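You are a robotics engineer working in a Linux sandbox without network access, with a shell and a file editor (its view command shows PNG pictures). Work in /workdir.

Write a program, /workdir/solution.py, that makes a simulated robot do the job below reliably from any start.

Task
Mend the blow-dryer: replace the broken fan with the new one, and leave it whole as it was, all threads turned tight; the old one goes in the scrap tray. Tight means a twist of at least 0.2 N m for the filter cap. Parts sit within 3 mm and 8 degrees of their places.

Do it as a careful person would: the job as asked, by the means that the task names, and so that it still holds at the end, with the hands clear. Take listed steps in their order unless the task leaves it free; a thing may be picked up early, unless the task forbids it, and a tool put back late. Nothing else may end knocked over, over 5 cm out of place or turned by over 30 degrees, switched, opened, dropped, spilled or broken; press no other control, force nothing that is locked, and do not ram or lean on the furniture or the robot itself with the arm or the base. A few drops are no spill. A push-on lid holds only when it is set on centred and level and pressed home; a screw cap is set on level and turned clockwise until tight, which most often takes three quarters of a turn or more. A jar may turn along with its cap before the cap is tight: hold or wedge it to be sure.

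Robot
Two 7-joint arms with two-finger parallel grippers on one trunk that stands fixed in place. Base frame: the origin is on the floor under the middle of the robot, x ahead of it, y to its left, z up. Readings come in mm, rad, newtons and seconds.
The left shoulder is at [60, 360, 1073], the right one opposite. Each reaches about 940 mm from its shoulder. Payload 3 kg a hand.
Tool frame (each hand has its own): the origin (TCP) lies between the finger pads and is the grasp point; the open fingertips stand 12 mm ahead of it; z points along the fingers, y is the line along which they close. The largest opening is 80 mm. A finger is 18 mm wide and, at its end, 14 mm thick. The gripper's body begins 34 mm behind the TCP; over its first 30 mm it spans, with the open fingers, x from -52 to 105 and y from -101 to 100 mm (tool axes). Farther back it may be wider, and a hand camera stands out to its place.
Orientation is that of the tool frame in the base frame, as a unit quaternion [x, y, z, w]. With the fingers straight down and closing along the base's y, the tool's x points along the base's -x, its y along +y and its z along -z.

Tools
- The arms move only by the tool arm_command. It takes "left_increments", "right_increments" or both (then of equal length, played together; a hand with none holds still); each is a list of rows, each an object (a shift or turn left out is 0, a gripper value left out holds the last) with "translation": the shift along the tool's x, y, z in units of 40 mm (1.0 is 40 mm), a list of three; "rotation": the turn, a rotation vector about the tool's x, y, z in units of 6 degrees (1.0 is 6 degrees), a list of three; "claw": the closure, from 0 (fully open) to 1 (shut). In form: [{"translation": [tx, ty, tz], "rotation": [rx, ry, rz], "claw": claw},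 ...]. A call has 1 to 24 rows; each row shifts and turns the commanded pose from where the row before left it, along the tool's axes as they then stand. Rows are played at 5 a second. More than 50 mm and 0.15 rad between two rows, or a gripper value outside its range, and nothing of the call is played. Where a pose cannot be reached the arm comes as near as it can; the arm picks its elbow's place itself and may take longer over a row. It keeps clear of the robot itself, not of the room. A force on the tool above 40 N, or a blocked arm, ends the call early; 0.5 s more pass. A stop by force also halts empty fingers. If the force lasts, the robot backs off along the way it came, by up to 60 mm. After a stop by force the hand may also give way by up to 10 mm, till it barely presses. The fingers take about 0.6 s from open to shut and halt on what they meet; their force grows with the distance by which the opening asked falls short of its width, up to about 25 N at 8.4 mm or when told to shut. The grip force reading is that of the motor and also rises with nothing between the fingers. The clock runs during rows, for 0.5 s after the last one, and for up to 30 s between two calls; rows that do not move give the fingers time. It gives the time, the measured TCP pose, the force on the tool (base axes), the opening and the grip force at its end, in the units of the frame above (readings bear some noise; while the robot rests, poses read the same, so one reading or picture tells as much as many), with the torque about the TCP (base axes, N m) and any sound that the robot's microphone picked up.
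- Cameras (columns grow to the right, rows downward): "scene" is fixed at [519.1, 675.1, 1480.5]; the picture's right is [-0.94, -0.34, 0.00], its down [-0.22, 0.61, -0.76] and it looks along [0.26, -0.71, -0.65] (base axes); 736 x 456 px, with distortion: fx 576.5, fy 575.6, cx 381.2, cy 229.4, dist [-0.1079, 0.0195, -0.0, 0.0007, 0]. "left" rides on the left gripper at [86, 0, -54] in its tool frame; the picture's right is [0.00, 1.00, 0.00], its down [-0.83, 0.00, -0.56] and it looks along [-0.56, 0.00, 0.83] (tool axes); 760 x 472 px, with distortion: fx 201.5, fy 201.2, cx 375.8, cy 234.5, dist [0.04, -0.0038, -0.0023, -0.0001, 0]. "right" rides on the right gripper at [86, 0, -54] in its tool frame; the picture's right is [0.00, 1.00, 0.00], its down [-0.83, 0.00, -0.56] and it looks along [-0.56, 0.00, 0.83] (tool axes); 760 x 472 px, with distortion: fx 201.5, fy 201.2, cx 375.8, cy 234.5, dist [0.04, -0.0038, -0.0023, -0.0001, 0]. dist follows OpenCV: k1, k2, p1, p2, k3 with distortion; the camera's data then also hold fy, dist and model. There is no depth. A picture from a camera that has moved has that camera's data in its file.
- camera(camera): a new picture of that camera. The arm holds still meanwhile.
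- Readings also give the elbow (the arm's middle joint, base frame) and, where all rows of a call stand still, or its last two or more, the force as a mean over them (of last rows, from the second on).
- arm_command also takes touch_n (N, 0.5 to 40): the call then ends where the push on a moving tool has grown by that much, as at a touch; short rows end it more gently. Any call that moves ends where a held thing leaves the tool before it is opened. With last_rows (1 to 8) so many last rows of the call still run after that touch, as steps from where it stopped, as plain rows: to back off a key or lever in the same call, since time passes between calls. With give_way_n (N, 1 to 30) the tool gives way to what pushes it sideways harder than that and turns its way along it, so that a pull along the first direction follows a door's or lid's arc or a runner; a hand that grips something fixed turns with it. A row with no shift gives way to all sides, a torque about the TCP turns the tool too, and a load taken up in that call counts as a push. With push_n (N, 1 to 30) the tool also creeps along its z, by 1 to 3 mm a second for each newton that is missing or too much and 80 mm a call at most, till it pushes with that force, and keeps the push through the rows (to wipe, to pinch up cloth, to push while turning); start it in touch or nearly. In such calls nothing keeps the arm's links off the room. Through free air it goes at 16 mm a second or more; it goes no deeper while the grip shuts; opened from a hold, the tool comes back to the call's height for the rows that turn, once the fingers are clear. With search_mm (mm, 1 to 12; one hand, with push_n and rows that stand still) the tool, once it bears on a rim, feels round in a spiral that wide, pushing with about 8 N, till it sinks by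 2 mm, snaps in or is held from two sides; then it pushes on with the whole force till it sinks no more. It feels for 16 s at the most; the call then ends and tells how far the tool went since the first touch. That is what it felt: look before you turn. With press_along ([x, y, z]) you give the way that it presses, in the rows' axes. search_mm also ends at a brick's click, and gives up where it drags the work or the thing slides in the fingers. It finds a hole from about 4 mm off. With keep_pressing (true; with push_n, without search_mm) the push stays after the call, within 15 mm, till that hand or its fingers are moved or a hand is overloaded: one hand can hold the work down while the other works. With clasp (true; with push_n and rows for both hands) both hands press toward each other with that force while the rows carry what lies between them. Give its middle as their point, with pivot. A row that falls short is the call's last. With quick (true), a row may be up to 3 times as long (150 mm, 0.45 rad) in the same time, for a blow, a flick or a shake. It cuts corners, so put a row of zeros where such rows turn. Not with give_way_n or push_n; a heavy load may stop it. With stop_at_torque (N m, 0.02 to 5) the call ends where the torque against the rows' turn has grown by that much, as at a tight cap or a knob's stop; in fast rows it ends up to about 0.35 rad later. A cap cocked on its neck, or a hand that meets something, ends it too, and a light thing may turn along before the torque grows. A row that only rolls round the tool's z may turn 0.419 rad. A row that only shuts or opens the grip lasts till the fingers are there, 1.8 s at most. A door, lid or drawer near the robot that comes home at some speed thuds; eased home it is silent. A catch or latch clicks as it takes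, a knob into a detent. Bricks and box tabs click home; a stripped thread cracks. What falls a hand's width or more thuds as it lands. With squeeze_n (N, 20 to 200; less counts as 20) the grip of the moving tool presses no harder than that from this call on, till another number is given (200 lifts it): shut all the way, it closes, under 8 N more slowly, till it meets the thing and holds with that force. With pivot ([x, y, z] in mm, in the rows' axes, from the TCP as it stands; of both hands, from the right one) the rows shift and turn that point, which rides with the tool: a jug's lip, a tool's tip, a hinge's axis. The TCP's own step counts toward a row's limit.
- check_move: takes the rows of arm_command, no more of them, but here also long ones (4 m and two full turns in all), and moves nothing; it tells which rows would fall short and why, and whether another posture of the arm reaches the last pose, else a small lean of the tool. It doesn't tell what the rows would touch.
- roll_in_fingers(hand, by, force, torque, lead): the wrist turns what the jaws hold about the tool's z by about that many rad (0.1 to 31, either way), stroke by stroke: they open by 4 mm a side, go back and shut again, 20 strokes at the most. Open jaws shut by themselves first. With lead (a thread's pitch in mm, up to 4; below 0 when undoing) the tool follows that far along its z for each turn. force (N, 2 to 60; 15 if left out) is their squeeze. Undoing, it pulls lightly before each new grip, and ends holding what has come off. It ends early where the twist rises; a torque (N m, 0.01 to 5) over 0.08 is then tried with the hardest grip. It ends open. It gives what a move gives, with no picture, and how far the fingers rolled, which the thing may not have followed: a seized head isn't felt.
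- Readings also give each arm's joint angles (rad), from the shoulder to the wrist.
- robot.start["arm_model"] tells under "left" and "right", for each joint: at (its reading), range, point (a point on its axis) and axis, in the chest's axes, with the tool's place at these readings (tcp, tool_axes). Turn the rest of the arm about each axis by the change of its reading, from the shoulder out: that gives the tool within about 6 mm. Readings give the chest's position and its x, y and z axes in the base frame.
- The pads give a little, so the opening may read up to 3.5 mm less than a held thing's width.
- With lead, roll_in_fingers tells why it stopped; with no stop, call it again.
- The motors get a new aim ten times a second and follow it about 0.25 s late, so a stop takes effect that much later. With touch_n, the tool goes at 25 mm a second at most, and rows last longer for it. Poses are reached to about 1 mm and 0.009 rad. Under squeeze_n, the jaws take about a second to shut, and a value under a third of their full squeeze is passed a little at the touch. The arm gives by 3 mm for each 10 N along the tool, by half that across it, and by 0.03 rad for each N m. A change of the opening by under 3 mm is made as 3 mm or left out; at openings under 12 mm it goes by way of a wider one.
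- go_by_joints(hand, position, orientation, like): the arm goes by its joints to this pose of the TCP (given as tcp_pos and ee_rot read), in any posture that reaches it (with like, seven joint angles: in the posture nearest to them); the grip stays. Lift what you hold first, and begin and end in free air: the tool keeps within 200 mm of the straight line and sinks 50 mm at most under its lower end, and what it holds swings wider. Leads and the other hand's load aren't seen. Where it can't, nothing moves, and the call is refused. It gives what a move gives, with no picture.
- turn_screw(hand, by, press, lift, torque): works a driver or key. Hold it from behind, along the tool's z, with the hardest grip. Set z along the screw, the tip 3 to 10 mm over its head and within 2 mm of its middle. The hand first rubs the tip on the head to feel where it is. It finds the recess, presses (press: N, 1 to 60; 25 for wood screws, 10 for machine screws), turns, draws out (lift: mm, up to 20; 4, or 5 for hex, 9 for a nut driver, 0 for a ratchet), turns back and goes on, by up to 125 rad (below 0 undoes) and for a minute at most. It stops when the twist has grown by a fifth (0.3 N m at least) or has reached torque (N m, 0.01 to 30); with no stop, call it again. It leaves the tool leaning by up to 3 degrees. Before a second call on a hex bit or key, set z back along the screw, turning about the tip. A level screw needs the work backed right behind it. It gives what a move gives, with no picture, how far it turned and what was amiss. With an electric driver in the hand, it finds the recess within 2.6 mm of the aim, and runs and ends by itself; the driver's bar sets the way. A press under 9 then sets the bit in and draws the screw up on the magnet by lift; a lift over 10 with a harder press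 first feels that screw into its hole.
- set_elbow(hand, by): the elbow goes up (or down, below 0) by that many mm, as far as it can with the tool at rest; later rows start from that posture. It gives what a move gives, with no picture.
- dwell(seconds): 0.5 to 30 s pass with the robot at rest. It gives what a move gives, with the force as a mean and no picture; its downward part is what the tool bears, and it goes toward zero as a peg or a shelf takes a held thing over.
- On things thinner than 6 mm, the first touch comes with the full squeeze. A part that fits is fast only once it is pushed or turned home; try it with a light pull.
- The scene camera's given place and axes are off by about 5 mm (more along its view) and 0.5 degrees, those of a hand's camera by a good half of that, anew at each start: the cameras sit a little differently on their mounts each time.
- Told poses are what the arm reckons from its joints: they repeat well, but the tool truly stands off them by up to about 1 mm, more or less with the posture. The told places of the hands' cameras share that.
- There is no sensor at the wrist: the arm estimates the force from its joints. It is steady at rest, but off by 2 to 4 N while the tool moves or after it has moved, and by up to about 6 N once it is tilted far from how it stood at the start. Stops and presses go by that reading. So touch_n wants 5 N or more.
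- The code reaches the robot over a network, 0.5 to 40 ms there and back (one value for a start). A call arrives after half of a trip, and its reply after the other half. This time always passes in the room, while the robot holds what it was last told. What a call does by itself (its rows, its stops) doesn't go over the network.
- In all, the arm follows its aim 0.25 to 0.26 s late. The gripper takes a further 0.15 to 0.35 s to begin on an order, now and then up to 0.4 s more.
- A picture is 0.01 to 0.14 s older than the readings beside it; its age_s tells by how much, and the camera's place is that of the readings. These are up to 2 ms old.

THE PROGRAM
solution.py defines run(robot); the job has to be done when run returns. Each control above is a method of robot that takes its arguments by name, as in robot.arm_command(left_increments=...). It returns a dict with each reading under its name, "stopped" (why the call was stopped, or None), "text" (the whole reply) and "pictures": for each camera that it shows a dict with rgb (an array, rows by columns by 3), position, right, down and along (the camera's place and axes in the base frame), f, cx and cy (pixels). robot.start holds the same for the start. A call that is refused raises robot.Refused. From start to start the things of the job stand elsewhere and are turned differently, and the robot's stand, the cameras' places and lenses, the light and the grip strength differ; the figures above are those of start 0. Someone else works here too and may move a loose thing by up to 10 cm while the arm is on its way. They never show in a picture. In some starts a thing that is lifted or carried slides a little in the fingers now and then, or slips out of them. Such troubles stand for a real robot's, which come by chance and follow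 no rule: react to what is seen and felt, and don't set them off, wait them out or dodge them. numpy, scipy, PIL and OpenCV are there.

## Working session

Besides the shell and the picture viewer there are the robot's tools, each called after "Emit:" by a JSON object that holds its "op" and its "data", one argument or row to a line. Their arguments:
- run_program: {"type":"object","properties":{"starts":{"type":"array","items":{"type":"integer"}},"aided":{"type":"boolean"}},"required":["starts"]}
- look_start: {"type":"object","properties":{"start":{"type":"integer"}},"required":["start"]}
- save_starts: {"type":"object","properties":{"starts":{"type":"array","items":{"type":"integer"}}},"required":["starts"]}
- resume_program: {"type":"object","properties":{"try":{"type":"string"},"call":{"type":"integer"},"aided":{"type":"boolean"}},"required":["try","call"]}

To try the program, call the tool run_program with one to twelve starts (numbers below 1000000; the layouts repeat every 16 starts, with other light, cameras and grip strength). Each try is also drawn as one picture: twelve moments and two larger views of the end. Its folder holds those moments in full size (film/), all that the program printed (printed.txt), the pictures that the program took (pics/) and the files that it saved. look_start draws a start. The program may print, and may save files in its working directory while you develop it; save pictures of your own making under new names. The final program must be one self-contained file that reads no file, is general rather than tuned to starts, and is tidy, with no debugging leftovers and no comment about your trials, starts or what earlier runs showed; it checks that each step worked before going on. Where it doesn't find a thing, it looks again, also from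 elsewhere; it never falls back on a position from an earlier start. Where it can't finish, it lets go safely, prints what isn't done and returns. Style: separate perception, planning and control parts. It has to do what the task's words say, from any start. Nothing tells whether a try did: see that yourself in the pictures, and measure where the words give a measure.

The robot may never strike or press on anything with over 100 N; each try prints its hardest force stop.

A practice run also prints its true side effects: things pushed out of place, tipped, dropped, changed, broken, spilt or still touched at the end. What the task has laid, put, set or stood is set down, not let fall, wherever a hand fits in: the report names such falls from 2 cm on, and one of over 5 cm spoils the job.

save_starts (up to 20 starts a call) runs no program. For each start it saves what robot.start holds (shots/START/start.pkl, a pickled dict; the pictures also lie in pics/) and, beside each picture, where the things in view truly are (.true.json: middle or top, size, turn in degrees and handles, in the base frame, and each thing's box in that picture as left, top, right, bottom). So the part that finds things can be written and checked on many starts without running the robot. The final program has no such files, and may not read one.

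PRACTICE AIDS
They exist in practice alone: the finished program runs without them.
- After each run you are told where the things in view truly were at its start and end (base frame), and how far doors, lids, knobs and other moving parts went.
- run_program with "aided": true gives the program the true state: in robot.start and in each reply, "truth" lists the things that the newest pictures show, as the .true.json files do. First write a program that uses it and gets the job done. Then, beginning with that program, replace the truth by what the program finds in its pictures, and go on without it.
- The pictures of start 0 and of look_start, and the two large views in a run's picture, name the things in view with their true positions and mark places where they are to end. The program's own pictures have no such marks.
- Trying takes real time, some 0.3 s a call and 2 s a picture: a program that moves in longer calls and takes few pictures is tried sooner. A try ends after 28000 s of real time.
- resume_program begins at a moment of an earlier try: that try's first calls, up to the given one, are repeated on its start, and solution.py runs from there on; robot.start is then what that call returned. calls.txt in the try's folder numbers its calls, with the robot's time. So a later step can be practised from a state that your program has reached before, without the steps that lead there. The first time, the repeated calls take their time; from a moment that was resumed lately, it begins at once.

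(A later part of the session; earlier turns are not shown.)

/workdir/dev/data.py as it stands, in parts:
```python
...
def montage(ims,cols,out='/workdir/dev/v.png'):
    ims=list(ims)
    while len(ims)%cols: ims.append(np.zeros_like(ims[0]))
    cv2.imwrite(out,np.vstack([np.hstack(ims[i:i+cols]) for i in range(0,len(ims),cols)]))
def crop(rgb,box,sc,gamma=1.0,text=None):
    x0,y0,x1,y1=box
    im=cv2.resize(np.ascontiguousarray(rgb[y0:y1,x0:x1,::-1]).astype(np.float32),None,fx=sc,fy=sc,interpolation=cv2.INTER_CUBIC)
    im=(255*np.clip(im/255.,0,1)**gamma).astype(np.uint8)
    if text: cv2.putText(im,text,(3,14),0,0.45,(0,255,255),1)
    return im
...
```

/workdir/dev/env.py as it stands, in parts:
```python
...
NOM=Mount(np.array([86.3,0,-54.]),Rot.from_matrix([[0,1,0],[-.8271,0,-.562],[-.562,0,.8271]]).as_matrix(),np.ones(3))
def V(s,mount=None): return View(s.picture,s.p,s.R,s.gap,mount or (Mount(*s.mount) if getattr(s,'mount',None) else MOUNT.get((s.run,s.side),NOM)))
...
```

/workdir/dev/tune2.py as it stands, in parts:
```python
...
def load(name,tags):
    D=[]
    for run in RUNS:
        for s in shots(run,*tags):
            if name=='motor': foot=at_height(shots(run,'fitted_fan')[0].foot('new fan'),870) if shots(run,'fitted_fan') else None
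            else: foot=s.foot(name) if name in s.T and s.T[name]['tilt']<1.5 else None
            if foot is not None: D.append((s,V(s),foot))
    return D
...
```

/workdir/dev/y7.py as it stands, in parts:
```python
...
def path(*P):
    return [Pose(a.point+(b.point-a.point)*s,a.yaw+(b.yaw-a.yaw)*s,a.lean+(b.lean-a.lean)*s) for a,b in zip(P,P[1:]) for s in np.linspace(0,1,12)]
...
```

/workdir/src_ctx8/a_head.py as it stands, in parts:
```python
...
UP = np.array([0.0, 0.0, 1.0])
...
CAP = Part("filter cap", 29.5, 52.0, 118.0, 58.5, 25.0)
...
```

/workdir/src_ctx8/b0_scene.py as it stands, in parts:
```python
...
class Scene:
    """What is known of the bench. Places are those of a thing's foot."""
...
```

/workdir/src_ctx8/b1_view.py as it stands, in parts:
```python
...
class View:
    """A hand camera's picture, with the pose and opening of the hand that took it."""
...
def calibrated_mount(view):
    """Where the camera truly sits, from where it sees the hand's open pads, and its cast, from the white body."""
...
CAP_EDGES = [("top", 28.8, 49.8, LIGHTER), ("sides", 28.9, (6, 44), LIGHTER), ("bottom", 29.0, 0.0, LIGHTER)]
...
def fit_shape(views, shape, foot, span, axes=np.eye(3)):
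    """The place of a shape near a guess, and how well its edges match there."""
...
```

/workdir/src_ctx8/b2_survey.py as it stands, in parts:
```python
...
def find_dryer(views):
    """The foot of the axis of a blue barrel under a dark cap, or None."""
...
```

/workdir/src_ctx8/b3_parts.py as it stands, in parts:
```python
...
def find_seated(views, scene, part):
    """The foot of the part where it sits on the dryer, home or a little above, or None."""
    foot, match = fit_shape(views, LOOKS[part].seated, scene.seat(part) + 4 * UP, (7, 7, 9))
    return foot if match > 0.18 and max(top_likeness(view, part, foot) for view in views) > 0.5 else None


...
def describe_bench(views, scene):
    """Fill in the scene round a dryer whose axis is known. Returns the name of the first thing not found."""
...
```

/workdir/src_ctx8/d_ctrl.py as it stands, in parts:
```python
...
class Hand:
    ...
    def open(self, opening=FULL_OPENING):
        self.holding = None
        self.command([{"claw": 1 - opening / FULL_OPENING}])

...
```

View /workdir/dev/v.png

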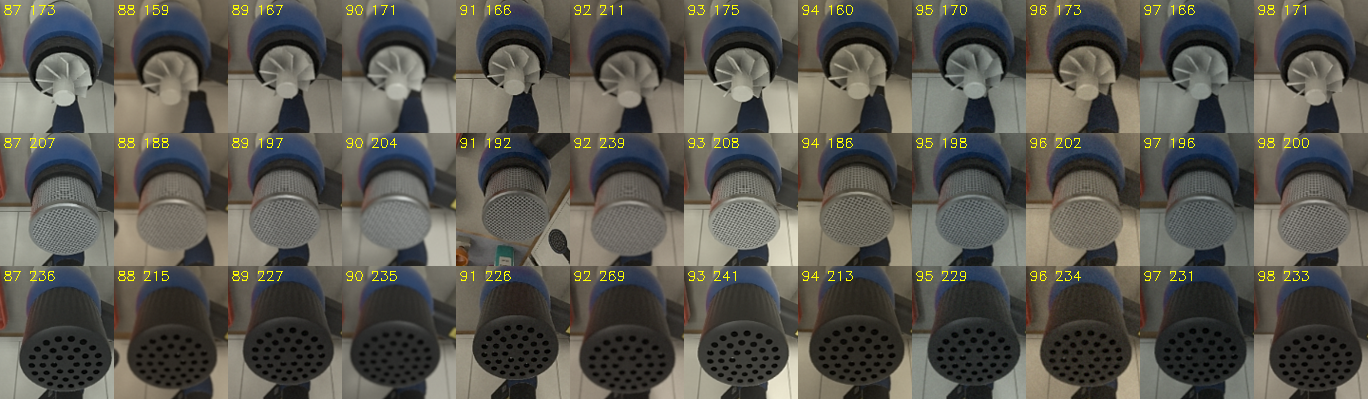

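Emit:
{"op": "run_program", "data": {
  "starts": [99,100,101,102,103,104,105,106,107,108,109,110]
}}

```text
start 99: the program ran to its end; ended at 617 s after 293 calls; force stops 0; side effects: none; picture: runs/046_start99/film.png
truly, at the start (base frame, mm): new fan middle [680.0, 129.0, 752.0], turned -111.0 degrees; filter cap middle [778.0, 12.0, 884.0], turned -25.0 degrees; scrap tray top [808.0, -118.0, 744.0], turned -90.0 degrees; little pot middle [663.0, -256.0, 753.0], turned -90.0 degrees; cord inlet middle [646.0, 255.0, 750.0], turned -90.0 degrees; little pot middle [663.0, -336.0, 753.0], turned -90.0 degrees; capacitor middle [638.0, 335.0, 750.0], turned -90.0 degrees; square lotion bottle middle [758.0, -283.0, 779.0], turned -82.0 degrees; little funnel middle [753.0, -216.0, 762.0], turned -90.0 degrees; switch block middle [646.0, 407.0, 750.0], turned -90.0 degrees; blow-dryer body middle [800.0, 58.0, 813.0], turned -25.0 degrees; square spray bottle middle [838.0, -283.0, 779.0], turned -82.0 degrees; square shampoo bottle middle [838.0, -216.0, 779.0], turned -82.0 degrees; cold shot button middle [716.0, 407.0, 750.0], turned -90.0 degrees; pot lid middle [663.0, -506.0, 746.0], turned -90.0 degrees; top shell middle [780.0, 298.0, 763.0], turned -90.0 degrees
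truly, at the end (base frame, mm): lint basket middle [778.0, 13.0, 883.0], turned -24.0 degrees; filter cap middle [778.0, 13.0, 884.0], turned -27.0 degrees; broken fan middle [803.0, -116.0, 756.0], turned -106.0 degrees; scrap tray top [809.0, -118.0, 744.0], turned -90.0 degrees; capacitor middle [638.0, 335.0, 750.0], turned -90.0 degrees; switch block middle [646.0, 407.0, 750.0], turned -90.0 degrees; little pot middle [663.0, -336.0, 753.0], turned -90.0 degrees; cord inlet middle [646.0, 255.0, 750.0], turned -90.0 degrees; little pot middle [663.0, -256.0, 753.0], turned -90.0 degrees; pot lid middle [663.0, -506.0, 746.0], turned -90.0 degrees; cold shot button middle [716.0, 407.0, 750.0], turned -90.0 degrees; square lotion bottle middle [758.0, -283.0, 779.0], turned -82.0 degrees; bottom shell middle [740.0, 493.0, 771.0], turned -90.0 degrees; little funnel middle [753.0, -216.0, 762.0], turned -90.0 degrees; kit caddy middle [788.0, -421.0, 754.0], turned -90.0 degrees; top shell middle [780.0, 298.0, 763.0], turned -90.0 degrees
Trying again, because the filter cap slipped out of the fingers.
Trying again, because the filter cap has to be gripped anew.
The blow-dryer is mended.

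start 100: the program ran to its end; ended at 469 s after 256 calls; force stops 0; side effects: none; picture: runs/046_start100/film.png
truly, at the start (base frame, mm): lint basket middle [728.0, -38.0, 883.0], turned -25.0 degrees; new fan middle [594.0, 69.0, 752.0], turned -91.0 degrees; filter cap middle [728.0, -38.0, 884.0], turned -25.0 degrees; scrap tray top [758.0, -168.0, 744.0], turned -90.0 degrees; little funnel middle [703.0, -266.0, 762.0], turned -90.0 degrees; square lotion bottle middle [708.0, -333.0, 779.0], turned -82.0 degrees; little pot middle [613.0, -306.0, 753.0], turned -90.0 degrees; square shampoo bottle middle [788.0, -266.0, 779.0], turned -82.0 degrees; little pot middle [613.0, -386.0, 753.0], turned -90.0 degrees; square spray bottle middle [788.0, -333.0, 779.0], turned -82.0 degrees; scrap tray middle [758.0, -168.0, 753.0], turned -90.0 degrees; blow-dryer body middle [750.0, 8.0, 813.0], turned -25.0 degrees; cord inlet middle [596.0, 205.0, 750.0], turned -90.0 degrees; capacitor middle [588.0, 285.0, 750.0], turned -90.0 degrees; top shell middle [730.0, 248.0, 763.0], turned -90.0 degrees; kit caddy middle [738.0, -471.0, 754.0], turned -90.0 degrees
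truly, at the end (base frame, mm): lint basket middle [728.0, -38.0, 883.0], turned -24.0 degrees; filter cap middle [728.0, -39.0, 884.0], turned 156.0 degrees; broken fan middle [756.0, -167.0, 756.0], turned -115.0 degrees; scrap tray top [759.0, -168.0, 744.0], turned -90.0 degrees; switch block middle [596.0, 357.0, 750.0], turned -90.0 degrees; little pot middle [613.0, -386.0, 753.0], turned -90.0 degrees; capacitor middle [588.0, 285.0, 750.0], turned -90.0 degrees; little pot middle [613.0, -306.0, 753.0], turned -90.0 degrees; cold shot button middle [666.0, 357.0, 750.0], turned -90.0 degrees; square lotion bottle middle [708.0, -333.0, 779.0], turned -82.0 degrees; cord inlet middle [596.0, 205.0, 750.0], turned -90.0 degrees; bottom shell middle [690.0, 443.0, 771.0], turned -90.0 degrees; pot lid middle [613.0, -556.0, 746.0], turned -90.0 degrees; little funnel middle [703.0, -266.0, 762.0], turned -90.0 degrees; mouth grille middle [682.0, 570.0, 761.0], turned 0.0 degrees; kit caddy middle [738.0, -471.0, 754.0], turned -90.0 degrees
Trying again, because the lint basket slipped out of the fingers.
Trying again, because the fingers did not get hold of the filter cap.
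The blow-dryer is mended.

start 101: the program ran to its end; ended at 360 s after 203 calls; force stops 0; side effects: none; picture: runs/046_start101/film.png
truly, at the start (base frame, mm): lint basket middle [778.0, 62.0, 883.0], turned -25.0 degrees; new fan middle [646.0, 103.0, 752.0], turned -80.0 degrees; filter cap middle [778.0, 62.0, 884.0], turned -25.0 degrees; scrap tray top [808.0, -68.0, 744.0], turned -90.0 degrees; cord inlet middle [646.0, 305.0, 750.0], turned -90.0 degrees; capacitor middle [638.0, 385.0, 750.0], turned -90.0 degrees; switch block middle [646.0, 456.0, 750.0], turned -90.0 degrees; cold shot button middle [716.0, 456.0, 750.0], turned -90.0 degrees; top shell middle [780.0, 348.0, 763.0], turned -90.0 degrees; blow-dryer body middle [800.0, 108.0, 813.0], turned -25.0 degrees; bottom shell middle [740.0, 543.0, 771.0], turned -90.0 degrees; little pot middle [663.0, -206.0, 753.0], turned -90.0 degrees; little pot middle [663.0, -286.0, 753.0], turned -90.0 degrees; little funnel middle [753.0, -166.0, 762.0], turned -90.0 degrees; square lotion bottle middle [758.0, -233.0, 779.0], turned -82.0 degrees
truly, at the end (base frame, mm): lint basket middle [778.0, 62.0, 883.0], turned -24.0 degrees; filter cap middle [778.0, 62.0, 884.0], turned -26.0 degrees; broken fan middle [787.0, -64.0, 756.0], turned -115.0 degrees; scrap tray top [810.0, -68.0, 744.0], turned -90.0 degrees; capacitor middle [638.0, 385.0, 750.0], turned -90.0 degrees; cord inlet middle [646.0, 305.0, 750.0], turned -90.0 degrees; switch block middle [646.0, 456.0, 750.0], turned -90.0 degrees; pot lid middle [663.0, -456.0, 746.0], turned -90.0 degrees; little pot middle [663.0, -286.0, 753.0], turned -90.0 degrees; cold shot button middle [716.0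, 456.0, 750.0], turned -90.0 degrees; little pot middle [663.0, -206.0, 753.0], turned -90.0 degrees; square lotion bottle middle [758.0, -233.0, 779.0], turned -82.0 degrees; kit caddy middle [788.0, -371.0, 754.0], turned -90.0 degrees; bottle cap middle [758.0, -506.0, 748.0], turned -90.0 degrees; bottom shell middle [740.0, 543.0, 771.0], turned -90.0 degrees; top shell middle [780.0, 348.0, 763.0], turned -90.0 degrees
The blow-dryer is mended.

start 102: the program ran to its end; ended at 364 s after 213 calls; force stops 0; side effects: none; picture: runs/046_start102/film.png
truly, at the start (base frame, mm): lint basket middle [728.0, 12.0, 883.0], turned -25.0 degrees; new fan middle [574.0, 135.0, 752.0], turned -119.0 degrees; filter cap middle [728.0, 12.0, 884.0], turned -25.0 degrees; scrap tray top [758.0, -118.0, 744.0], turned -90.0 degrees; capacitor middle [588.0, 335.0, 750.0], turned -90.0 degrees; switch block middle [596.0, 407.0, 750.0], turned -90.0 degrees; cord inlet middle [596.0, 255.0, 750.0], turned -90.0 degrees; cold shot button middle [666.0, 407.0, 750.0], turned -90.0 degrees; top shell middle [730.0, 298.0, 763.0], turned -90.0 degrees; bottom shell middle [690.0, 493.0, 771.0], turned -90.0 degrees; little pot middle [613.0, -256.0, 753.0], turned -90.0 degrees; square lotion bottle middle [708.0, -283.0, 779.0], turned -82.0 degrees; little pot middle [613.0, -336.0, 753.0], turned -90.0 degrees; little funnel middle [703.0, -216.0, 762.0], turned -90.0 degrees; square spray bottle middle [788.0, -283.0, 779.0], turned -82.0 degrees; blow-dryer body middle [750.0, 58.0, 813.0], turned -25.0 degrees
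truly, at the end (base frame, mm): lint basket middle [729.0, 12.0, 883.0], turned -24.0 degrees; filter cap middle [729.0, 13.0, 884.0], turned -25.0 degrees; broken fan middle [751.0, -114.0, 756.0], turned -116.0 degrees; scrap tray top [758.0, -118.0, 744.0], turned -90.0 degrees; capacitor middle [588.0, 335.0, 750.0], turned -90.0 degrees; switch block middle [596.0, 407.0, 750.0], turned -90.0 degrees; little pot middle [613.0, -336.0, 753.0], turned -90.0 degrees; cord inlet middle [596.0, 255.0, 750.0], turned -90.0 degrees; little pot middle [613.0, -256.0, 753.0], turned -90.0 degrees; cold shot button middle [666.0, 407.0, 750.0], turned -90.0 degrees; pot lid middle [613.0, -506.0, 746.0], turned -90.0 degrees; square lotion bottle middle [708.0, -283.0, 779.0], turned -82.0 degrees; bottom shell middle [690.0, 493.0, 771.0], turned -90.0 degrees; kit caddy middle [738.0, -421.0, 754.0], turned -90.0 degrees; little funnel middle [703.0, -216.0, 762.0], turned -90.0 degrees; top shell middle [730.0, 298.0, 763.0], turned -90.0 degrees
The blow-dryer is mended.

start 103: the program ran to its end; ended at 377 s after 214 calls; force stops 0; side effects: none; picture: runs/046_start103/film.png
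truly, at the start (base frame, mm): new fan middle [739.0, 185.0, 752.0], turned -92.0 degrees; filter cap middle [728.0, 12.0, 884.0], turned -25.0 degrees; scrap tray top [758.0, -118.0, 744.0], turned -90.0 degrees; cord inlet middle [596.0, 255.0, 750.0], turned -90.0 degrees; capacitor middle [588.0, 335.0, 750.0], turned -90.0 degrees; top shell middle [730.0, 298.0, 763.0], turned -90.0 degrees; cold shot button middle [666.0, 406.0, 750.0], turned -90.0 degrees; switch block middle [596.0, 407.0, 750.0], turned -90.0 degrees; little pot middle [613.0, -256.0, 753.0], turned -90.0 degrees; blow-dryer body middle [750.0, 58.0, 813.0], turned -25.0 degrees; little funnel middle [703.0, -216.0, 762.0], turned -90.0 degrees; bottom shell middle [690.0, 493.0, 771.0], turned -90.0 degrees; little pot middle [613.0, -336.0, 753.0], turned -90.0 degrees; square lotion bottle middle [708.0, -283.0, 779.0], turned -82.0 degrees; square shampoo bottle middle [788.0, -216.0, 779.0], turned -82.0 degrees; scrap tray middle [758.0, -118.0, 753.0], turned -90.0 degrees
truly, at the end (base frame, mm): lint basket middle [727.0, 12.0, 883.0], turned -25.0 degrees; filter cap middle [728.0, 12.0, 884.0], turned 58.0 degrees; broken fan middle [757.0, -117.0, 756.0], turned -125.0 degrees; scrap tray top [758.0, -118.0, 744.0], turned -90.0 degrees; capacitor middle [588.0, 335.0, 750.0], turned -90.0 degrees; little pot middle [613.0, -336.0, 753.0], turned -90.0 degrees; cord inlet middle [596.0, 255.0, 750.0], turned -90.0 degrees; little pot middle [613.0, -256.0, 753.0], turned -90.0 degrees; pot lid middle [613.0, -506.0, 746.0], turned -90.0 degrees; cold shot button middle [666.0, 406.0, 750.0], turned -90.0 degrees; square lotion bottle middle [708.0, -283.0, 779.0],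 turned -82.0 degrees; bottom shell middle [690.0, 493.0, 771.0], turned -90.0 degrees; kit caddy middle [738.0, -421.0, 754.0], turned -90.0 degrees; little funnel middle [703.0, -216.0, 762.0], turned -90.0 degrees; top shell middle [730.0, 298.0, 763.0], turned -90.0 degrees; bottle cap middle [708.0, -556.0, 748.0], turned -90.0 degrees
The blow-dryer is mended.

start 104: the program ran to its end; ended at 352 s after 205 calls; force stops 0; side effects: none; picture: runs/046_start104/film.png
truly, at the start (base frame, mm): new fan middle [618.0, 129.0, 752.0], turned -77.0 degrees; filter cap middle [728.0, 12.0, 884.0], turned -25.0 degrees; scrap tray top [758.0, -118.0, 744.0], turned -90.0 degrees; square lotion bottle middle [708.0, -283.0, 779.0], turned -82.0 degrees; little funnel middle [703.0, -216.0, 762.0], turned -90.0 degrees; little pot middle [613.0, -256.0, 753.0], turned -90.0 degrees; little pot middle [613.0, -336.0, 753.0], turned -90.0 degrees; square shampoo bottle middle [788.0, -216.0, 779.0], turned -82.0 degrees; square spray bottle middle [788.0, -283.0, 779.0], turned -82.0 degrees; cord inlet middle [596.0, 255.0, 750.0], turned -90.0 degrees; scrap tray middle [758.0, -118.0, 753.0], turned -90.0 degrees; kit caddy middle [738.0, -421.0, 754.0], turned -90.0 degrees; capacitor middle [588.0, 335.0, 750.0], turned -90.0 degrees; blow-dryer body middle [750.0, 58.0, 813.0], turned -25.0 degrees; pot lid middle [613.0, -506.0, 746.0], turned -90.0 degrees; switch block middle [596.0, 407.0, 750.0], turned -90.0 degrees
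truly, at the end (base frame, mm): lint basket middle [729.0, 13.0, 883.0], turned -25.0 degrees; filter cap middle [728.0, 12.0, 884.0], turned -28.0 degrees; broken fan middle [756.0, -118.0, 756.0], turned -114.0 degrees; scrap tray top [764.0, -119.0, 744.0], turned -90.0 degrees; capacitor middle [588.0, 335.0, 750.0], turned -90.0 degrees; little pot middle [613.0, -336.0, 753.0], turned -90.0 degrees; cord inlet middle [596.0, 255.0, 750.0], turned -90.0 degrees; little pot middle [613.0, -256.0, 753.0], turned -90.0 degrees; pot lid middle [613.0, -506.0, 746.0], turned -90.0 degrees; cold shot button middle [666.0, 406.0, 750.0], turned -90.0 degrees; square lotion bottle middle [708.0, -283.0, 779.0], turned -82.0 degrees; bottom shell middle [690.0, 493.0, 771.0], turned -90.0 degrees; kit caddy middle [738.0, -421.0, 754.0], turned -90.0 degrees; little funnel middle [703.0, -216.0, 762.0], turned -90.0 degrees; top shell middle [730.0, 298.0, 763.0], turned -90.0 degrees; bottle cap middle [708.0, -556.0, 748.0], turned -90.0 degrees
The blow-dryer is mended.

start 105: the program ran to its end; ended at 971 s after 427 calls; force stops 0; side effects: none; picture: runs/046_start105/film.png
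truly, at the start (base frame, mm): new fan middle [645.0, 60.0, 752.0], turned -91.0 degrees; filter cap middle [728.0, 12.0, 884.0], turned -25.0 degrees; scrap tray top [758.0, -118.0, 744.0], turned -90.0 degrees; little pot middle [613.0, -256.0, 753.0], turned -90.0 degrees; little pot middle [613.0, -336.0, 753.0], turned -90.0 degrees; little funnel middle [703.0, -216.0, 762.0], turned -90.0 degrees; square lotion bottle middle [708.0, -283.0, 779.0], turned -82.0 degrees; cord inlet middle [596.0, 255.0, 750.0], turned -90.0 degrees; top shell middle [730.0, 298.0, 763.0], turned -90.0 degrees; capacitor middle [588.0, 335.0, 750.0], turned -90.0 degrees; blow-dryer body middle [750.0, 58.0, 813.0], turned -25.0 degrees; cold shot button middle [666.0, 406.0, 750.0], turned -90.0 degrees; switch block middle [596.0, 407.0, 750.0], turned -90.0 degrees; square shampoo bottle middle [788.0, -216.0, 779.0], turned -82.0 degrees
truly, at the end (base frame, mm): lint basket middle [690.0, 238.0, 759.0], turned -23.0 degrees; new fan middle [729.0, 12.0, 883.0], turned -60.0 degrees; filter cap middle [630.0, -49.0, 766.0], turned -26.0 degrees; broken fan middle [753.0, -119.0, 756.0], turned -105.0 degrees; scrap tray top [759.0, -118.0, 744.0], turned -90.0 degrees; capacitor middle [588.0, 335.0, 750.0], turned -90.0 degrees; switch block middle [596.0, 407.0, 750.0], turned -90.0 degrees; little pot middle [613.0, -336.0, 753.0], turned -90.0 degrees; cord inlet middle [596.0, 255.0, 750.0], turned -90.0 degrees; little pot middle [613.0, -256.0, 753.0], turned -90.0 degrees; pot lid middle [613.0, -506.0, 746.0], turned -90.0 degrees; cold shot button middle [666.0, 406.0, 750.0], turned -90.0 degrees; square lotion bottle middle [708.0, -283.0, 779.0], turned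 -82.0 degrees; bottom shell middle [690.0, 493.0, 771.0], turned -90.0 degrees; little funnel middle [703.0, -216.0, 762.0], turned -90.0 degrees; kit caddy middle [738.0, -421.0, 754.0], turned -90.0 degrees
Trying again, because the lint basket is not where it was.
Trying again, because the lint basket is not where it was.
Trying again, because the lint basket is not where it was.
Trying again, because the lint basket is not where it was.
Trying again, because the lint basket is not where it was.
Trying again, because the lint basket is not where it was.
Trying again, because the lint basket is not where it was.
Could not put the lint basket back, because the lint basket is not where it was.
Not done: put the lint basket back; screw the filter cap tight.

start 106: the program ran to its end; ended at 359 s after 202 calls; force stops 0; side effects: none; picture: runs/046_start106/film.png
truly, at the start (base frame, mm): new fan middle [687.0, -9.0, 752.0], turned -83.0 degrees; filter cap middle [778.0, -88.0, 884.0], turned -25.0 degrees; scrap tray top [808.0, -218.0, 744.0], turned -90.0 degrees; capacitor middle [638.0, 235.0, 750.0], turned -90.0 degrees; cord inlet middle [646.0, 155.0, 750.0], turned -90.0 degrees; switch block middle [646.0, 307.0, 750.0], turned -90.0 degrees; cold shot button middle [716.0, 307.0, 750.0], turned -90.0 degrees; top shell middle [780.0, 198.0, 763.0], turned -90.0 degrees; bottom shell middle [740.0, 393.0, 771.0], turned -90.0 degrees; blow-dryer body middle [800.0, -42.0, 813.0], turned -25.0 degrees; little pot middle [663.0, -356.0, 753.0], turned -90.0 degrees; little pot middle [663.0, -436.0, 753.0], turned -90.0 degrees
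truly, at the end (base frame, mm): new fan middle [778.0, -89.0, 883.0], turned -101.0 degrees; filter cap middle [778.0, -89.0, 884.0], turned 154.0 degrees; broken fan middle [803.0, -217.0, 756.0], turned -104.0 degrees; scrap tray top [809.0, -218.0, 744.0], turned -90.0 degrees; switch block middle [646.0, 307.0, 750.0], turned -90.0 degrees; little pot middle [663.0, -356.0, 753.0], turned -90.0 degrees; little pot middle [663.0, -436.0, 753.0], turned -90.0 degrees; capacitor middle [638.0, 235.0, 750.0], turned -90.0 degrees; cold shot button middle [716.0, 307.0, 750.0], turned -90.0 degrees; square lotion bottle middle [758.0, -383.0, 779.0], turned -82.0 degrees; bottom shell middle [740.0, 393.0, 771.0], turned -90.0 degrees; little funnel middle [753.0, -316.0, 762.0], turned -90.0 degrees; mouth grille middle [732.0, 520.0, 761.0], turned 0.0 degrees; cord inlet middle [646.0, 155.0, 750.0], turned -90.0 degrees; pot lid middle [663.0, -606.0, 746.0], turned -90.0 degrees; intake screen middle [732.0, 600.0, 764.0], turned 0.0 degrees
The blow-dryer is mended.

start 107: the program ran to its end; ended at 509 s after 272 calls; force stops 0; side effects: none; picture: runs/046_start107/film.png
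truly, at the start (base frame, mm): new fan middle [670.0, 233.0, 752.0], turned -92.0 degrees; filter cap middle [728.0, 62.0, 884.0], turned -25.0 degrees; scrap tray top [614.0, 75.0, 744.0], turned -7.0 degrees; cord inlet middle [596.0, 305.0, 750.0], turned -90.0 degrees; capacitor middle [588.0, 385.0, 750.0], turned -90.0 degrees; little funnel middle [703.0, -166.0, 762.0], turned -90.0 degrees; square lotion bottle middle [708.0, -233.0, 779.0], turned -82.0 degrees; little pot middle [613.0, -206.0, 753.0], turned -90.0 degrees; switch block middle [596.0, 457.0, 750.0], turned -90.0 degrees; square shampoo bottle middle [788.0, -166.0, 779.0], turned -82.0 degrees; scrap tray middle [614.0, 75.0, 753.0], turned -7.0 degrees; little pot middle [613.0, -286.0, 753.0], turned -90.0 degrees; square spray bottle middle [788.0, -233.0, 779.0], turned -82.0 degrees; blow-dryer body middle [750.0, 108.0, 813.0], turned -25.0 degrees; cold shot button middle [666.0, 456.0, 750.0], turned -90.0 degrees; top shell middle [730.0, 348.0, 763.0], turned -90.0 degrees
truly, at the end (base frame, mm): lint basket middle [729.0, 61.0, 883.0], turned -26.0 degrees; filter cap middle [729.0, 62.0, 884.0], turned -20.0 degrees; broken fan middle [615.0, 74.0, 756.0], turned -94.0 degrees; scrap tray top [615.0, 75.0, 744.0], turned -7.0 degrees; capacitor middle [588.0, 385.0, 750.0], turned -90.0 degrees; cord inlet middle [596.0, 305.0, 750.0], turned -90.0 degrees; pot lid middle [613.0, -456.0, 746.0], turned -90.0 degrees; little pot middle [613.0, -286.0, 753.0], turned -90.0 degrees; cold shot button middle [666.0, 456.0, 750.0], turned -90.0 degrees; little pot middle [613.0, -206.0, 753.0], turned -90.0 degrees; square lotion bottle middle [708.0, -233.0, 779.0], turned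 -82.0 degrees; kit caddy middle [738.0, -371.0, 754.0], turned -90.0 degrees; top shell middle [730.0, 348.0, 763.0], turned -90.0 degrees; bottle cap middle [708.0, -506.0, 748.0], turned -90.0 degrees; bottom shell middle [690.0, 543.0, 771.0], turned -90.0 degrees; little funnel middle [703.0, -166.0, 762.0], turned -90.0 degrees
Trying again, because the lint basket is not where it was.
Trying again, because the lint basket is not where it was.
The blow-dryer is mended.

start 108: the program ran to its end; ended at 404 s after 242 calls; force stops 0; side effects: none; picture: runs/046_start108/film.png
truly, at the start (base frame, mm): lint basket middle [778.0, 62.0, 883.0], turned -25.0 degrees; new fan middle [631.0, 63.0, 752.0], turned -57.0 degrees; filter cap middle [778.0, 62.0, 884.0], turned -25.0 degrees; scrap tray top [808.0, -68.0, 744.0], turned -90.0 degrees; little funnel middle [753.0, -166.0, 762.0], turned -90.0 degrees; square lotion bottle middle [758.0, -233.0, 779.0], turned -82.0 degrees; little pot middle [663.0, -206.0, 753.0], turned -90.0 degrees; little pot middle [663.0, -286.0, 753.0], turned -90.0 degrees; square shampoo bottle middle [838.0, -166.0, 779.0], turned -82.0 degrees; square spray bottle middle [838.0, -233.0, 779.0], turned -82.0 degrees; cord inlet middle [646.0, 305.0, 750.0], turned -90.0 degrees; capacitor middle [638.0, 385.0, 750.0], turned -90.0 degrees; blow-dryer body middle [800.0, 108.0, 813.0], turned -25.0 degrees; scrap tray middle [808.0, -68.0, 753.0], turned -90.0 degrees; switch block middle [646.0, 456.0, 750.0], turned -90.0 degrees; cold shot button middle [716.0, 456.0, 750.0], turned -90.0 degrees
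truly, at the end (base frame, mm): lint basket middle [779.0, 62.0, 883.0], turned -24.0 degrees; filter cap middle [779.0, 62.0, 884.0], turned -26.0 degrees; broken fan middle [808.0, -67.0, 756.0], turned -114.0 degrees; scrap tray top [809.0, -68.0, 744.0], turned -90.0 degrees; capacitor middle [638.0, 385.0, 750.0], turned -90.0 degrees; cord inlet middle [646.0, 305.0, 750.0], turned -90.0 degrees; switch block middle [646.0, 456.0, 750.0], turned -90.0 degrees; pot lid middle [663.0, -456.0, 746.0], turned -90.0 degrees; little pot middle [663.0, -286.0, 753.0], turned -90.0 degrees; cold shot button middle [716.0, 456.0, 750.0], turned -90.0 degrees; little pot middle [663.0, -206.0, 753.0], turned -90.0 degrees; square lotion bottle middle [758.0, -233.0, 779.0], turned -82.0 degrees; kit caddy middle [788.0, -371.0, 754.0], turned -90.0 degrees; bottle cap middle [758.0, -506.0, 748.0], turned -90.0 degrees; top shell middle [780.0, 348.0, 763.0], turned -90.0 degrees; bottom shell middle [740.0, 543.0, 771.0], turned -90.0 degrees
Trying again, because the new fan has slid in the fingers.
The blow-dryer is mended.

start 109: the program ran to its end; ended at 394 s after 234 calls; force stops 1, the hardest at 40 N; side effects: none; picture: runs/046_start109/film.png
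truly, at the start (base frame, mm): new fan middle [707.0, 249.0, 752.0], turned -74.0 degrees; filter cap middle [778.0, 112.0, 884.0], turned -25.0 degrees; scrap tray top [808.0, -18.0, 744.0], turned -90.0 degrees; cord inlet middle [646.0, 355.0, 750.0], turned -90.0 degrees; little pot middle [663.0, -156.0, 753.0], turned -90.0 degrees; capacitor middle [638.0, 435.0, 750.0], turned -90.0 degrees; little funnel middle [753.0, -116.0, 762.0], turned -90.0 degrees; square lotion bottle middle [758.0, -183.0, 779.0], turned -82.0 degrees; little pot middle [663.0, -236.0, 753.0], turned -90.0 degrees
truly, at the end (base frame, mm): lint basket middle [778.0, 113.0, 883.0], turned -24.0 degrees; filter cap middle [778.0, 113.0, 884.0], turned -29.0 degrees; broken fan middle [805.0, -33.0, 756.0], turned -75.0 degrees; scrap tray top [809.0, -18.0, 744.0], turned -90.0 degrees; capacitor middle [638.0, 435.0, 750.0], turned -90.0 degrees; cord inlet middle [646.0, 355.0, 750.0], turned -90.0 degrees; pot lid middle [663.0, -406.0, 746.0], turned -90.0 degrees; switch block middle [646.0, 507.0, 750.0], turned -90.0 degrees; little pot middle [663.0, -236.0, 753.0], turned -90.0 degrees; cold shot button middle [716.0, 507.0, 750.0], turned -90.0 degrees; bottle cap middle [758.0, -456.0, 748.0], turned -90.0 degrees; little pot middle [663.0, -156.0, 753.0], turned -90.0 degrees; kit caddy middle [788.0, -321.0, 754.0], turned -90.0 degrees; top shell middle [780.0, 398.0, 763.0], turned -90.0 degrees; square lotion bottle middle [758.0, -183.0, 779.0], turned -82.0 degrees
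Trying again, because the left arm did not get through: stopped in row 2 (left hand): the force on the tool passed its limit at 40 N (the readings are from after the stop); the commanded pose is now the measured one.
The blow-dryer is mended.

start 110: the program ran to its end; ended at 350 s after 194 calls; force stops 0; side effects: none; picture: runs/046_start110/film.png
truly, at the start (base frame, mm): new fan middle [689.0, 122.0, 752.0], turned -81.0 degrees; filter cap middle [778.0, 12.0, 884.0], turned -25.0 degrees; scrap tray top [808.0, -118.0, 744.0], turned -90.0 degrees; cord inlet middle [646.0, 255.0, 750.0], turned -90.0 degrees; capacitor middle [638.0, 335.0, 750.0], turned -90.0 degrees; little pot middle [663.0, -256.0, 753.0], turned -90.0 degrees; switch block middle [646.0, 406.0, 750.0], turned -90.0 degrees; little pot middle [663.0, -336.0, 753.0], turned -90.0 degrees; top shell middle [780.0, 298.0, 763.0], turned -90.0 degrees; blow-dryer body middle [800.0, 58.0, 813.0], turned -25.0 degrees; little funnel middle [753.0, -216.0, 762.0], turned -90.0 degrees; square lotion bottle middle [758.0, -283.0, 779.0], turned -82.0 degrees; cold shot button middle [716.0, 406.0, 750.0], turned -90.0 degrees; bottom shell middle [740.0, 493.0, 771.0], turned -90.0 degrees
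truly, at the end (base frame, mm): lint basket middle [778.0, 13.0, 883.0], turned -24.0 degrees; filter cap middle [778.0, 12.0, 884.0], turned -26.0 degrees; broken fan middle [803.0, -115.0, 756.0], turned -115.0 degrees; scrap tray top [809.0, -118.0, 744.0], turned -90.0 degrees; capacitor middle [638.0, 335.0, 750.0], turned -90.0 degrees; switch block middle [646.0, 406.0, 750.0], turned -90.0 degrees; little pot middle [663.0, -336.0, 753.0], turned -90.0 degrees; cord inlet middle [646.0, 255.0, 750.0], turned -90.0 degrees; little pot middle [663.0, -256.0, 753.0], turned -90.0 degrees; pot lid middle [663.0, -506.0, 746.0], turned -90.0 degrees; cold shot button middle [716.0, 406.0, 750.0], turned -90.0 degrees; square lotion bottle middle [758.0, -283.0, 779.0], turned -82.0 degrees; bottom shell middle [740.0, 493.0, 771.0], turned -90.0 degrees; little funnel middle [753.0, -216.0, 762.0], turned -90.0 degrees; kit caddy middle [788.0, -421.0, 754.0], turned -90.0 degrees; top shell middle [780.0, 298.0, 763.0], turned -90.0 degrees
The blow-dryer is mended.
```

```bash
cd /workdir; python - <<'E'
import glob,json,numpy as np
for r,a,b in (('105',28,66),('107',16,70)):
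  print(r)
  for f in sorted(glob.glob(f'/workdir/runs/046_start{r}/pics/*.json'))[a:b]:
    j=json.load(open(f)); print(f[-15:-5].strip('/s')[:5],*np.round(j['position']).astype(int),end=' | ')
  print()
E
cut -c1-100 runs/046_start109/calls.txt | awk '{printf "%s %s %s|", $1,$2,substr($4,1,3)}' | cut -c1-3500
```

```text
105
139_l 568 103 865 | 146_l 642 10 995 | 173_l 698 93 982 | 176_l 641 12 980 | 180_l 632 217 1023 | 183_l 631 216 867 | 188_r 531 -47 1044 | 190_r 532 -179 1043 | 192_r 627 -172 1043 | 196_l 531 72 1042 | 198_l 531 203 1043 | 200_l 626 197 1044 | 204_r 502 -18 1045 | 206_r 561 -178 1044 | 208_r 596 -173 1043 | 211_l 501 42 1044 | 213_l 561 202 1043 | 215_l 596 197 1043 | 219_l 656 138 934 | 222_l 601 235 933 | 225_l 684 342 933 | 228_l 808 290 934 | 234_r 531 -48 1041 | 236_r 532 -179 1044 | 238_r 626 -172 1043 | 241_l 530 72 1045 | 243_l 531 202 1044 | 245_l 626 197 1043 | 249_r 502 -18 1045 | 251_r 561 -179 1044 | 253_r 596 -172 1044 | 256_l 501 42 1044 | 258_l 561 203 1043 | 260_l 596 197 1044 | 264_r 471 12 1046 | 266_r 592 -179 1042 | 268_r 567 -172 1045 | 271_l 470 12 1043 | 
107
062_l 698 143 989 | 065_l 642 62 988 | 080_l 531 -48 883 | 083_l 697 143 982 | 087_l 642 61 980 | 114_r 519 91 970 | 117_r 518 93 886 | 123_r 518 94 891 | 124_r 519 94 891 | 129_l 698 143 962 | 132_l 643 61 962 | 136_l 670 319 1025 | 139_l 670 320 864 | 148_l 642 62 995 | 170_l 699 143 982 | 173_l 642 61 980 | 177_l 532 -32 1023 | 180_l 532 -33 867 | 185_r 532 2 1044 | 187_r 532 -129 1044 | 190_r 626 -124 1043 | 193_l 531 122 1042 | 195_l 531 252 1045 | 197_l 627 246 1043 | 202_r 563 -35 935 | 205_r 508 -131 934 | 208_r 591 -238 934 | 212_r 715 -187 934 | 216_l 623 -38 1024 | 222_r 530 2 1043 | 224_r 532 -130 1044 | 226_r 627 -123 1044 | 229_l 534 122 1044 | 231_l 532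 251 1044 | 234_l 627 246 1043 | 239_r 560 -37 933 | 242_r 504 -133 934 | 245_r 586 -240 933 | 248_r 711 -188 934 | 253_l 529 -125 1026 | 256_l 529 -124 869 | 263_l 640 61 1007 | 275_l 699 143 987 | 278_l 642 61 988 | 281_l 657 3 1024 | 284_l 657 2 876 | 292_l 641 62 1022 | 301_l 699 142 996 | 304_l 642 61 996 | 
1 1.7 arm|2 2.4 arm|3 3.9 arm|4 4.6 arm|5 4.6 cam|6 4.7 cam|7 6.9 arm|8 9.0 arm|9 9.0 cam|10 10.5 arm|11 10.5 cam|12 11.8 arm|13 11.8 cam|14 14.6 arm|15 17.0 arm|16 17.0 cam|17 18.5 arm|18 18.5 cam|19 19.8 arm|20 19.9 cam|21 23.6 arm|22 24.4 arm|23 24.4 cam|24 26.9 arm|25 27.6 arm|26 27.6 cam|27 34.1 arm|28 34.8 arm|29 34.8 cam|30 37.3 arm|31 38.0 arm|32 38.0 cam|33 39.0 arm|34 39.8 arm|35 41.9 arm|36 43.5 arm|37 104.7 rol|38 106.6 arm|39 107.7 che|40 110.8 arm|41 112.3 arm|42 114.8 arm|43 115.7 arm|44 117.0 arm|45 117.0 cam|46 120.8 arm|47 121.5 arm|48 121.5 cam|49 124.0 arm|50 124.7 arm|51 124.7 cam|52 126.3 arm|53 127.0 arm|54 127.7 arm|55 128.4 arm|56 130.3 arm|57 131.9 arm|58 134.1 arm|59 135.4 che|60 137.2 arm|61 138.7 arm|62 141.3 arm|63 142.6 arm|64 143.9 arm|65 143.9 cam|66 146.7 arm|67 147.8 arm|68 147.8 cam|69 150.3 arm|70 151.1 arm|71 151.1 cam|72 151.3 che|73 154.9 arm|74 156.6 arm|75 157.7 arm|76 159.7 arm|77 160.8 arm|78 160.9 che|79 162.2 arm|80 166.1 arm|81 166.8 arm|82 167.5 arm|83 168.2 arm|84 169.7 arm|85 170.8 arm|86 173.6 arm|87 174.2 arm|88 175.8 arm|89 178.9 arm|90 180.0 che|91 181.9 arm|92 181.9 cam|93 183.2 arm|94 183.2 cam|95 184.4 arm|96 187.0 arm|97 187.9 arm|98 189.2 arm|99 189.9 arm|100 189.9 cam|101 190.2 cam|102 194.7 arm|103 197.8 arm|104 199.1 arm|105 199.1 cam|106 201.6 arm|107 202.3 arm|108 202.3 cam|109 202.7 che|110 204.4 arm|111 204.4 cam|112 205.8 arm|113 207.3 arm|114 207.3 cam|115 207.6 che|116 209.3 arm|117 209.3 cam|118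 211.9 che|119 213.5 arm|120 213.5 cam|121 214.2 arm|122 215.7 arm|123 215.7 cam|124 216.5 arm|125 217.4 arm|126 219.2 arm|127 220.6 arm|128 223.0 arm|129 226.3 arm|130 226.3 cam|131 227.9 arm|132 227.9 cam|133 229.3 arm|134 229.3 cam|135 232.0 arm|136 234.4 arm|137 234.4 cam|138 236.1 arm|139 236.1 cam|140 237.4 arm|141 237.4 cam|142 245.7 che|143 247.4 arm|144 247.4 cam|145 248.2 arm|146 249.5 arm|147 249.5 cam|148 250.3 arm|149 251.2 arm|150 252.7 arm|151 253.8 arm|152 254.9 arm|153 257.0 arm|154 257.0 cam|155 257.9 arm|156 258.6 arm|157 259.9 arm|158 260.6 arm|159 261.3 arm|160 262.0 arm|161 262.7 arm|162 263.4 arm|163 264.1 arm|164 266.3 arm|165 267.0 arm|166 267.7 arm|167 268.4 arm|168 269.1 arm|169 269.8 arm|170 270.5 arm|171 271.2 arm|172 272.3 arm|173 273.4 arm|174 276.1 arm|175 277.6 arm|176 277.6 cam|177 280.3 arm|178 281.0 arm|179 281.1 cam|180 281.3 che|181 283.2 arm|182 283.2 cam|183 284.3 arm|184 285.6 arm|185 285.6 cam|186 286.4 arm|187 287.1 arm|188 287.8 arm|189 288.5 arm|190 289.2 arm|191 289.9 arm|192 291.9 arm|193 293.4 arm|194 294.6 arm|195 297.1 arm|196 297.1 cam|197 298.2 arm|198 301.7 arm|199 302.8 arm|200 304.3 arm|201 307.2 arm|202 308.3 arm|203 308.3 cam|204 310.8 arm|205 311.5 arm|206 311.5 cam|207 312.1 che|208 313.4 arm|209 313.4 cam|210 314.2 arm|211 315.7 arm|212 315.7 cam|213 316.4 arm|214 317.2 arm|215 319.3 arm|216 320.9 arm|217 322.0 arm|218 324.0 arm|219 324.0 cam|220 325.0 arm|221 325.7 arm|222 326.4 arm|223 327.1 arm|224 330.8 arm|225 381.4 rol|226 382.5 arm|227 384.0 arm|228 386.6 arm|229 387.3 arm|230 387.3 cam|231 389.8 arm|232 390.5 arm|233 390.6 cam|234 393.7 arm|
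```

View /workdir/runs/046_start105/film.png

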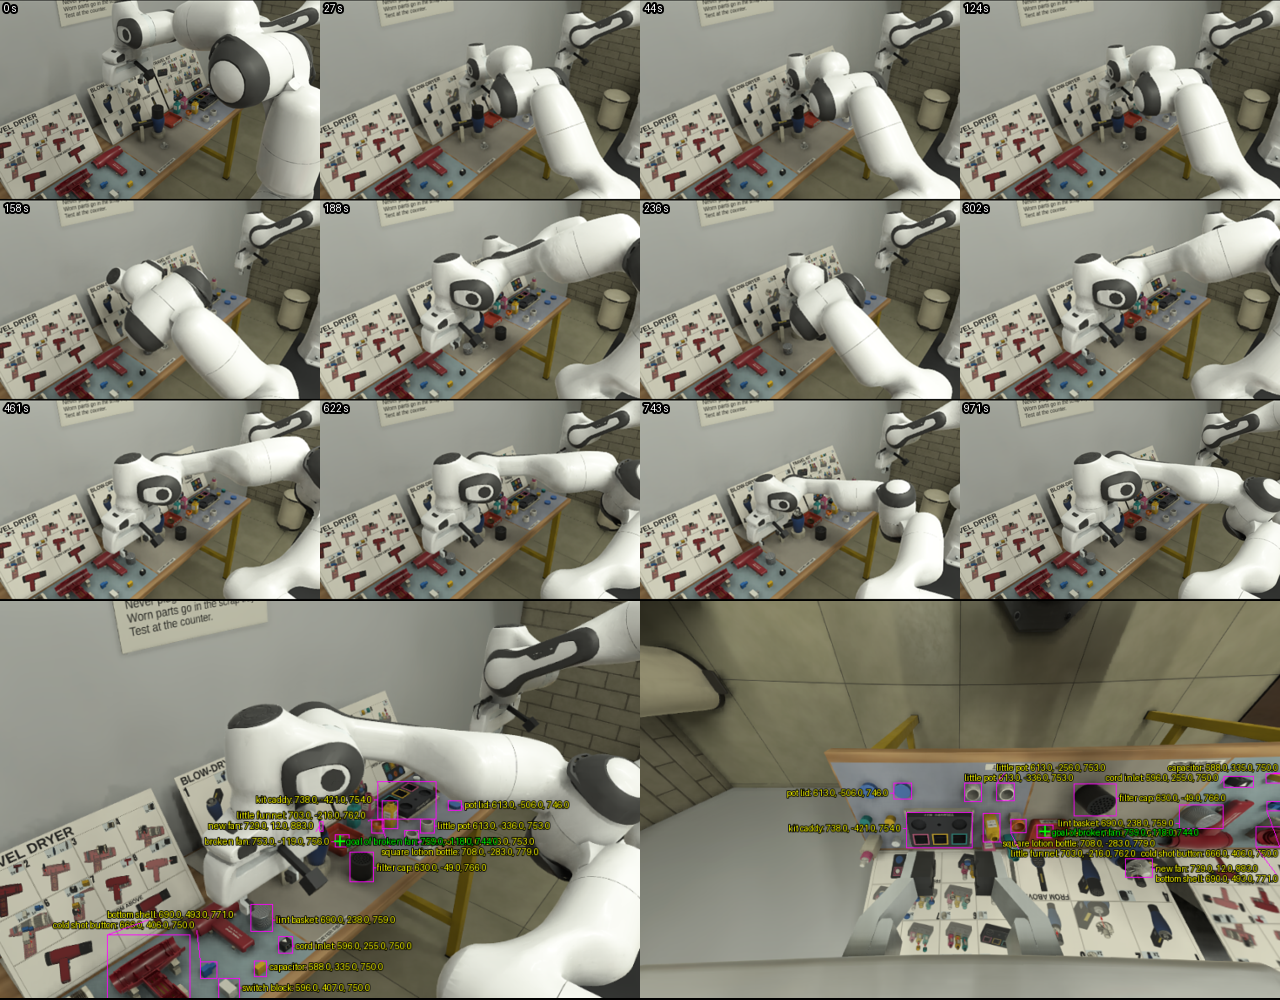

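```bash
cd /workdir/dev && cat > cl.py <<'E'
# views from clean runs (pics + json only)
from env import *
import json
def pics(run): return {int(os.path.basename(f).split('_')[0]):f for f in sorted(glob.glob(f'/workdir/runs/{run}/pics/*.json')) if 'true' not in f and '000_' not in f}
_M={}
def cview(run,n,gap=80.):
    P=pics(run); f=P[n]; side=f[:-5].split('_')[-1]; j=json.load(open(f)); j['rgb']=cv2.imread(f[:-5]+'.png')[:,:,::-1]
    ax=Rot.from_matrix([j['right'],j['down'],j['along']]).as_matrix(); tool=ax.T@NOM.axes; tcp=np.array(j['position'])-tool@NOM.place
    if (run,side) not in _M:
        first=min(k for k in P if P[k].endswith(side+'.json'))
        if first==n: _M[run,side]=calibrated_mount(View(j,tcp,tool,80.))
        else: cview(run,first)
    return View(j,tcp,tool,gap,_M[run,side])
def cscene(run):
    P=sorted(pics(run)); V=[cview(run,n) for n in P[:8]]; ax=find_dryer(V[:2]); ax=fit_shape(V,CAP_EDGES,ax+CAP.seat*UP,(5,5,5))[0]
    sc=Scene(ax-CAP.seat*UP,0.); sc.axis=find_seated([cview(run,n) for n in P[8:10]],sc,CAP)-CAP.seat*UP; describe_bench(V,sc); return sc
E
python - <<'E'
from cl import *
ims=[]
for run,ns in (('046_start105',(180,183,198,219,222,228)),('046_start107',(177,180,202,216,253,256))):
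    for n in ns:
        v=cview(run,n); ims.append(crop(np.clip(v.rgb,0,255),(200,60,560,330),1.2,0.8,text=f'{run[-3:]} {n}'))
montage(ims,3)
E
```

```text
(no output)
```

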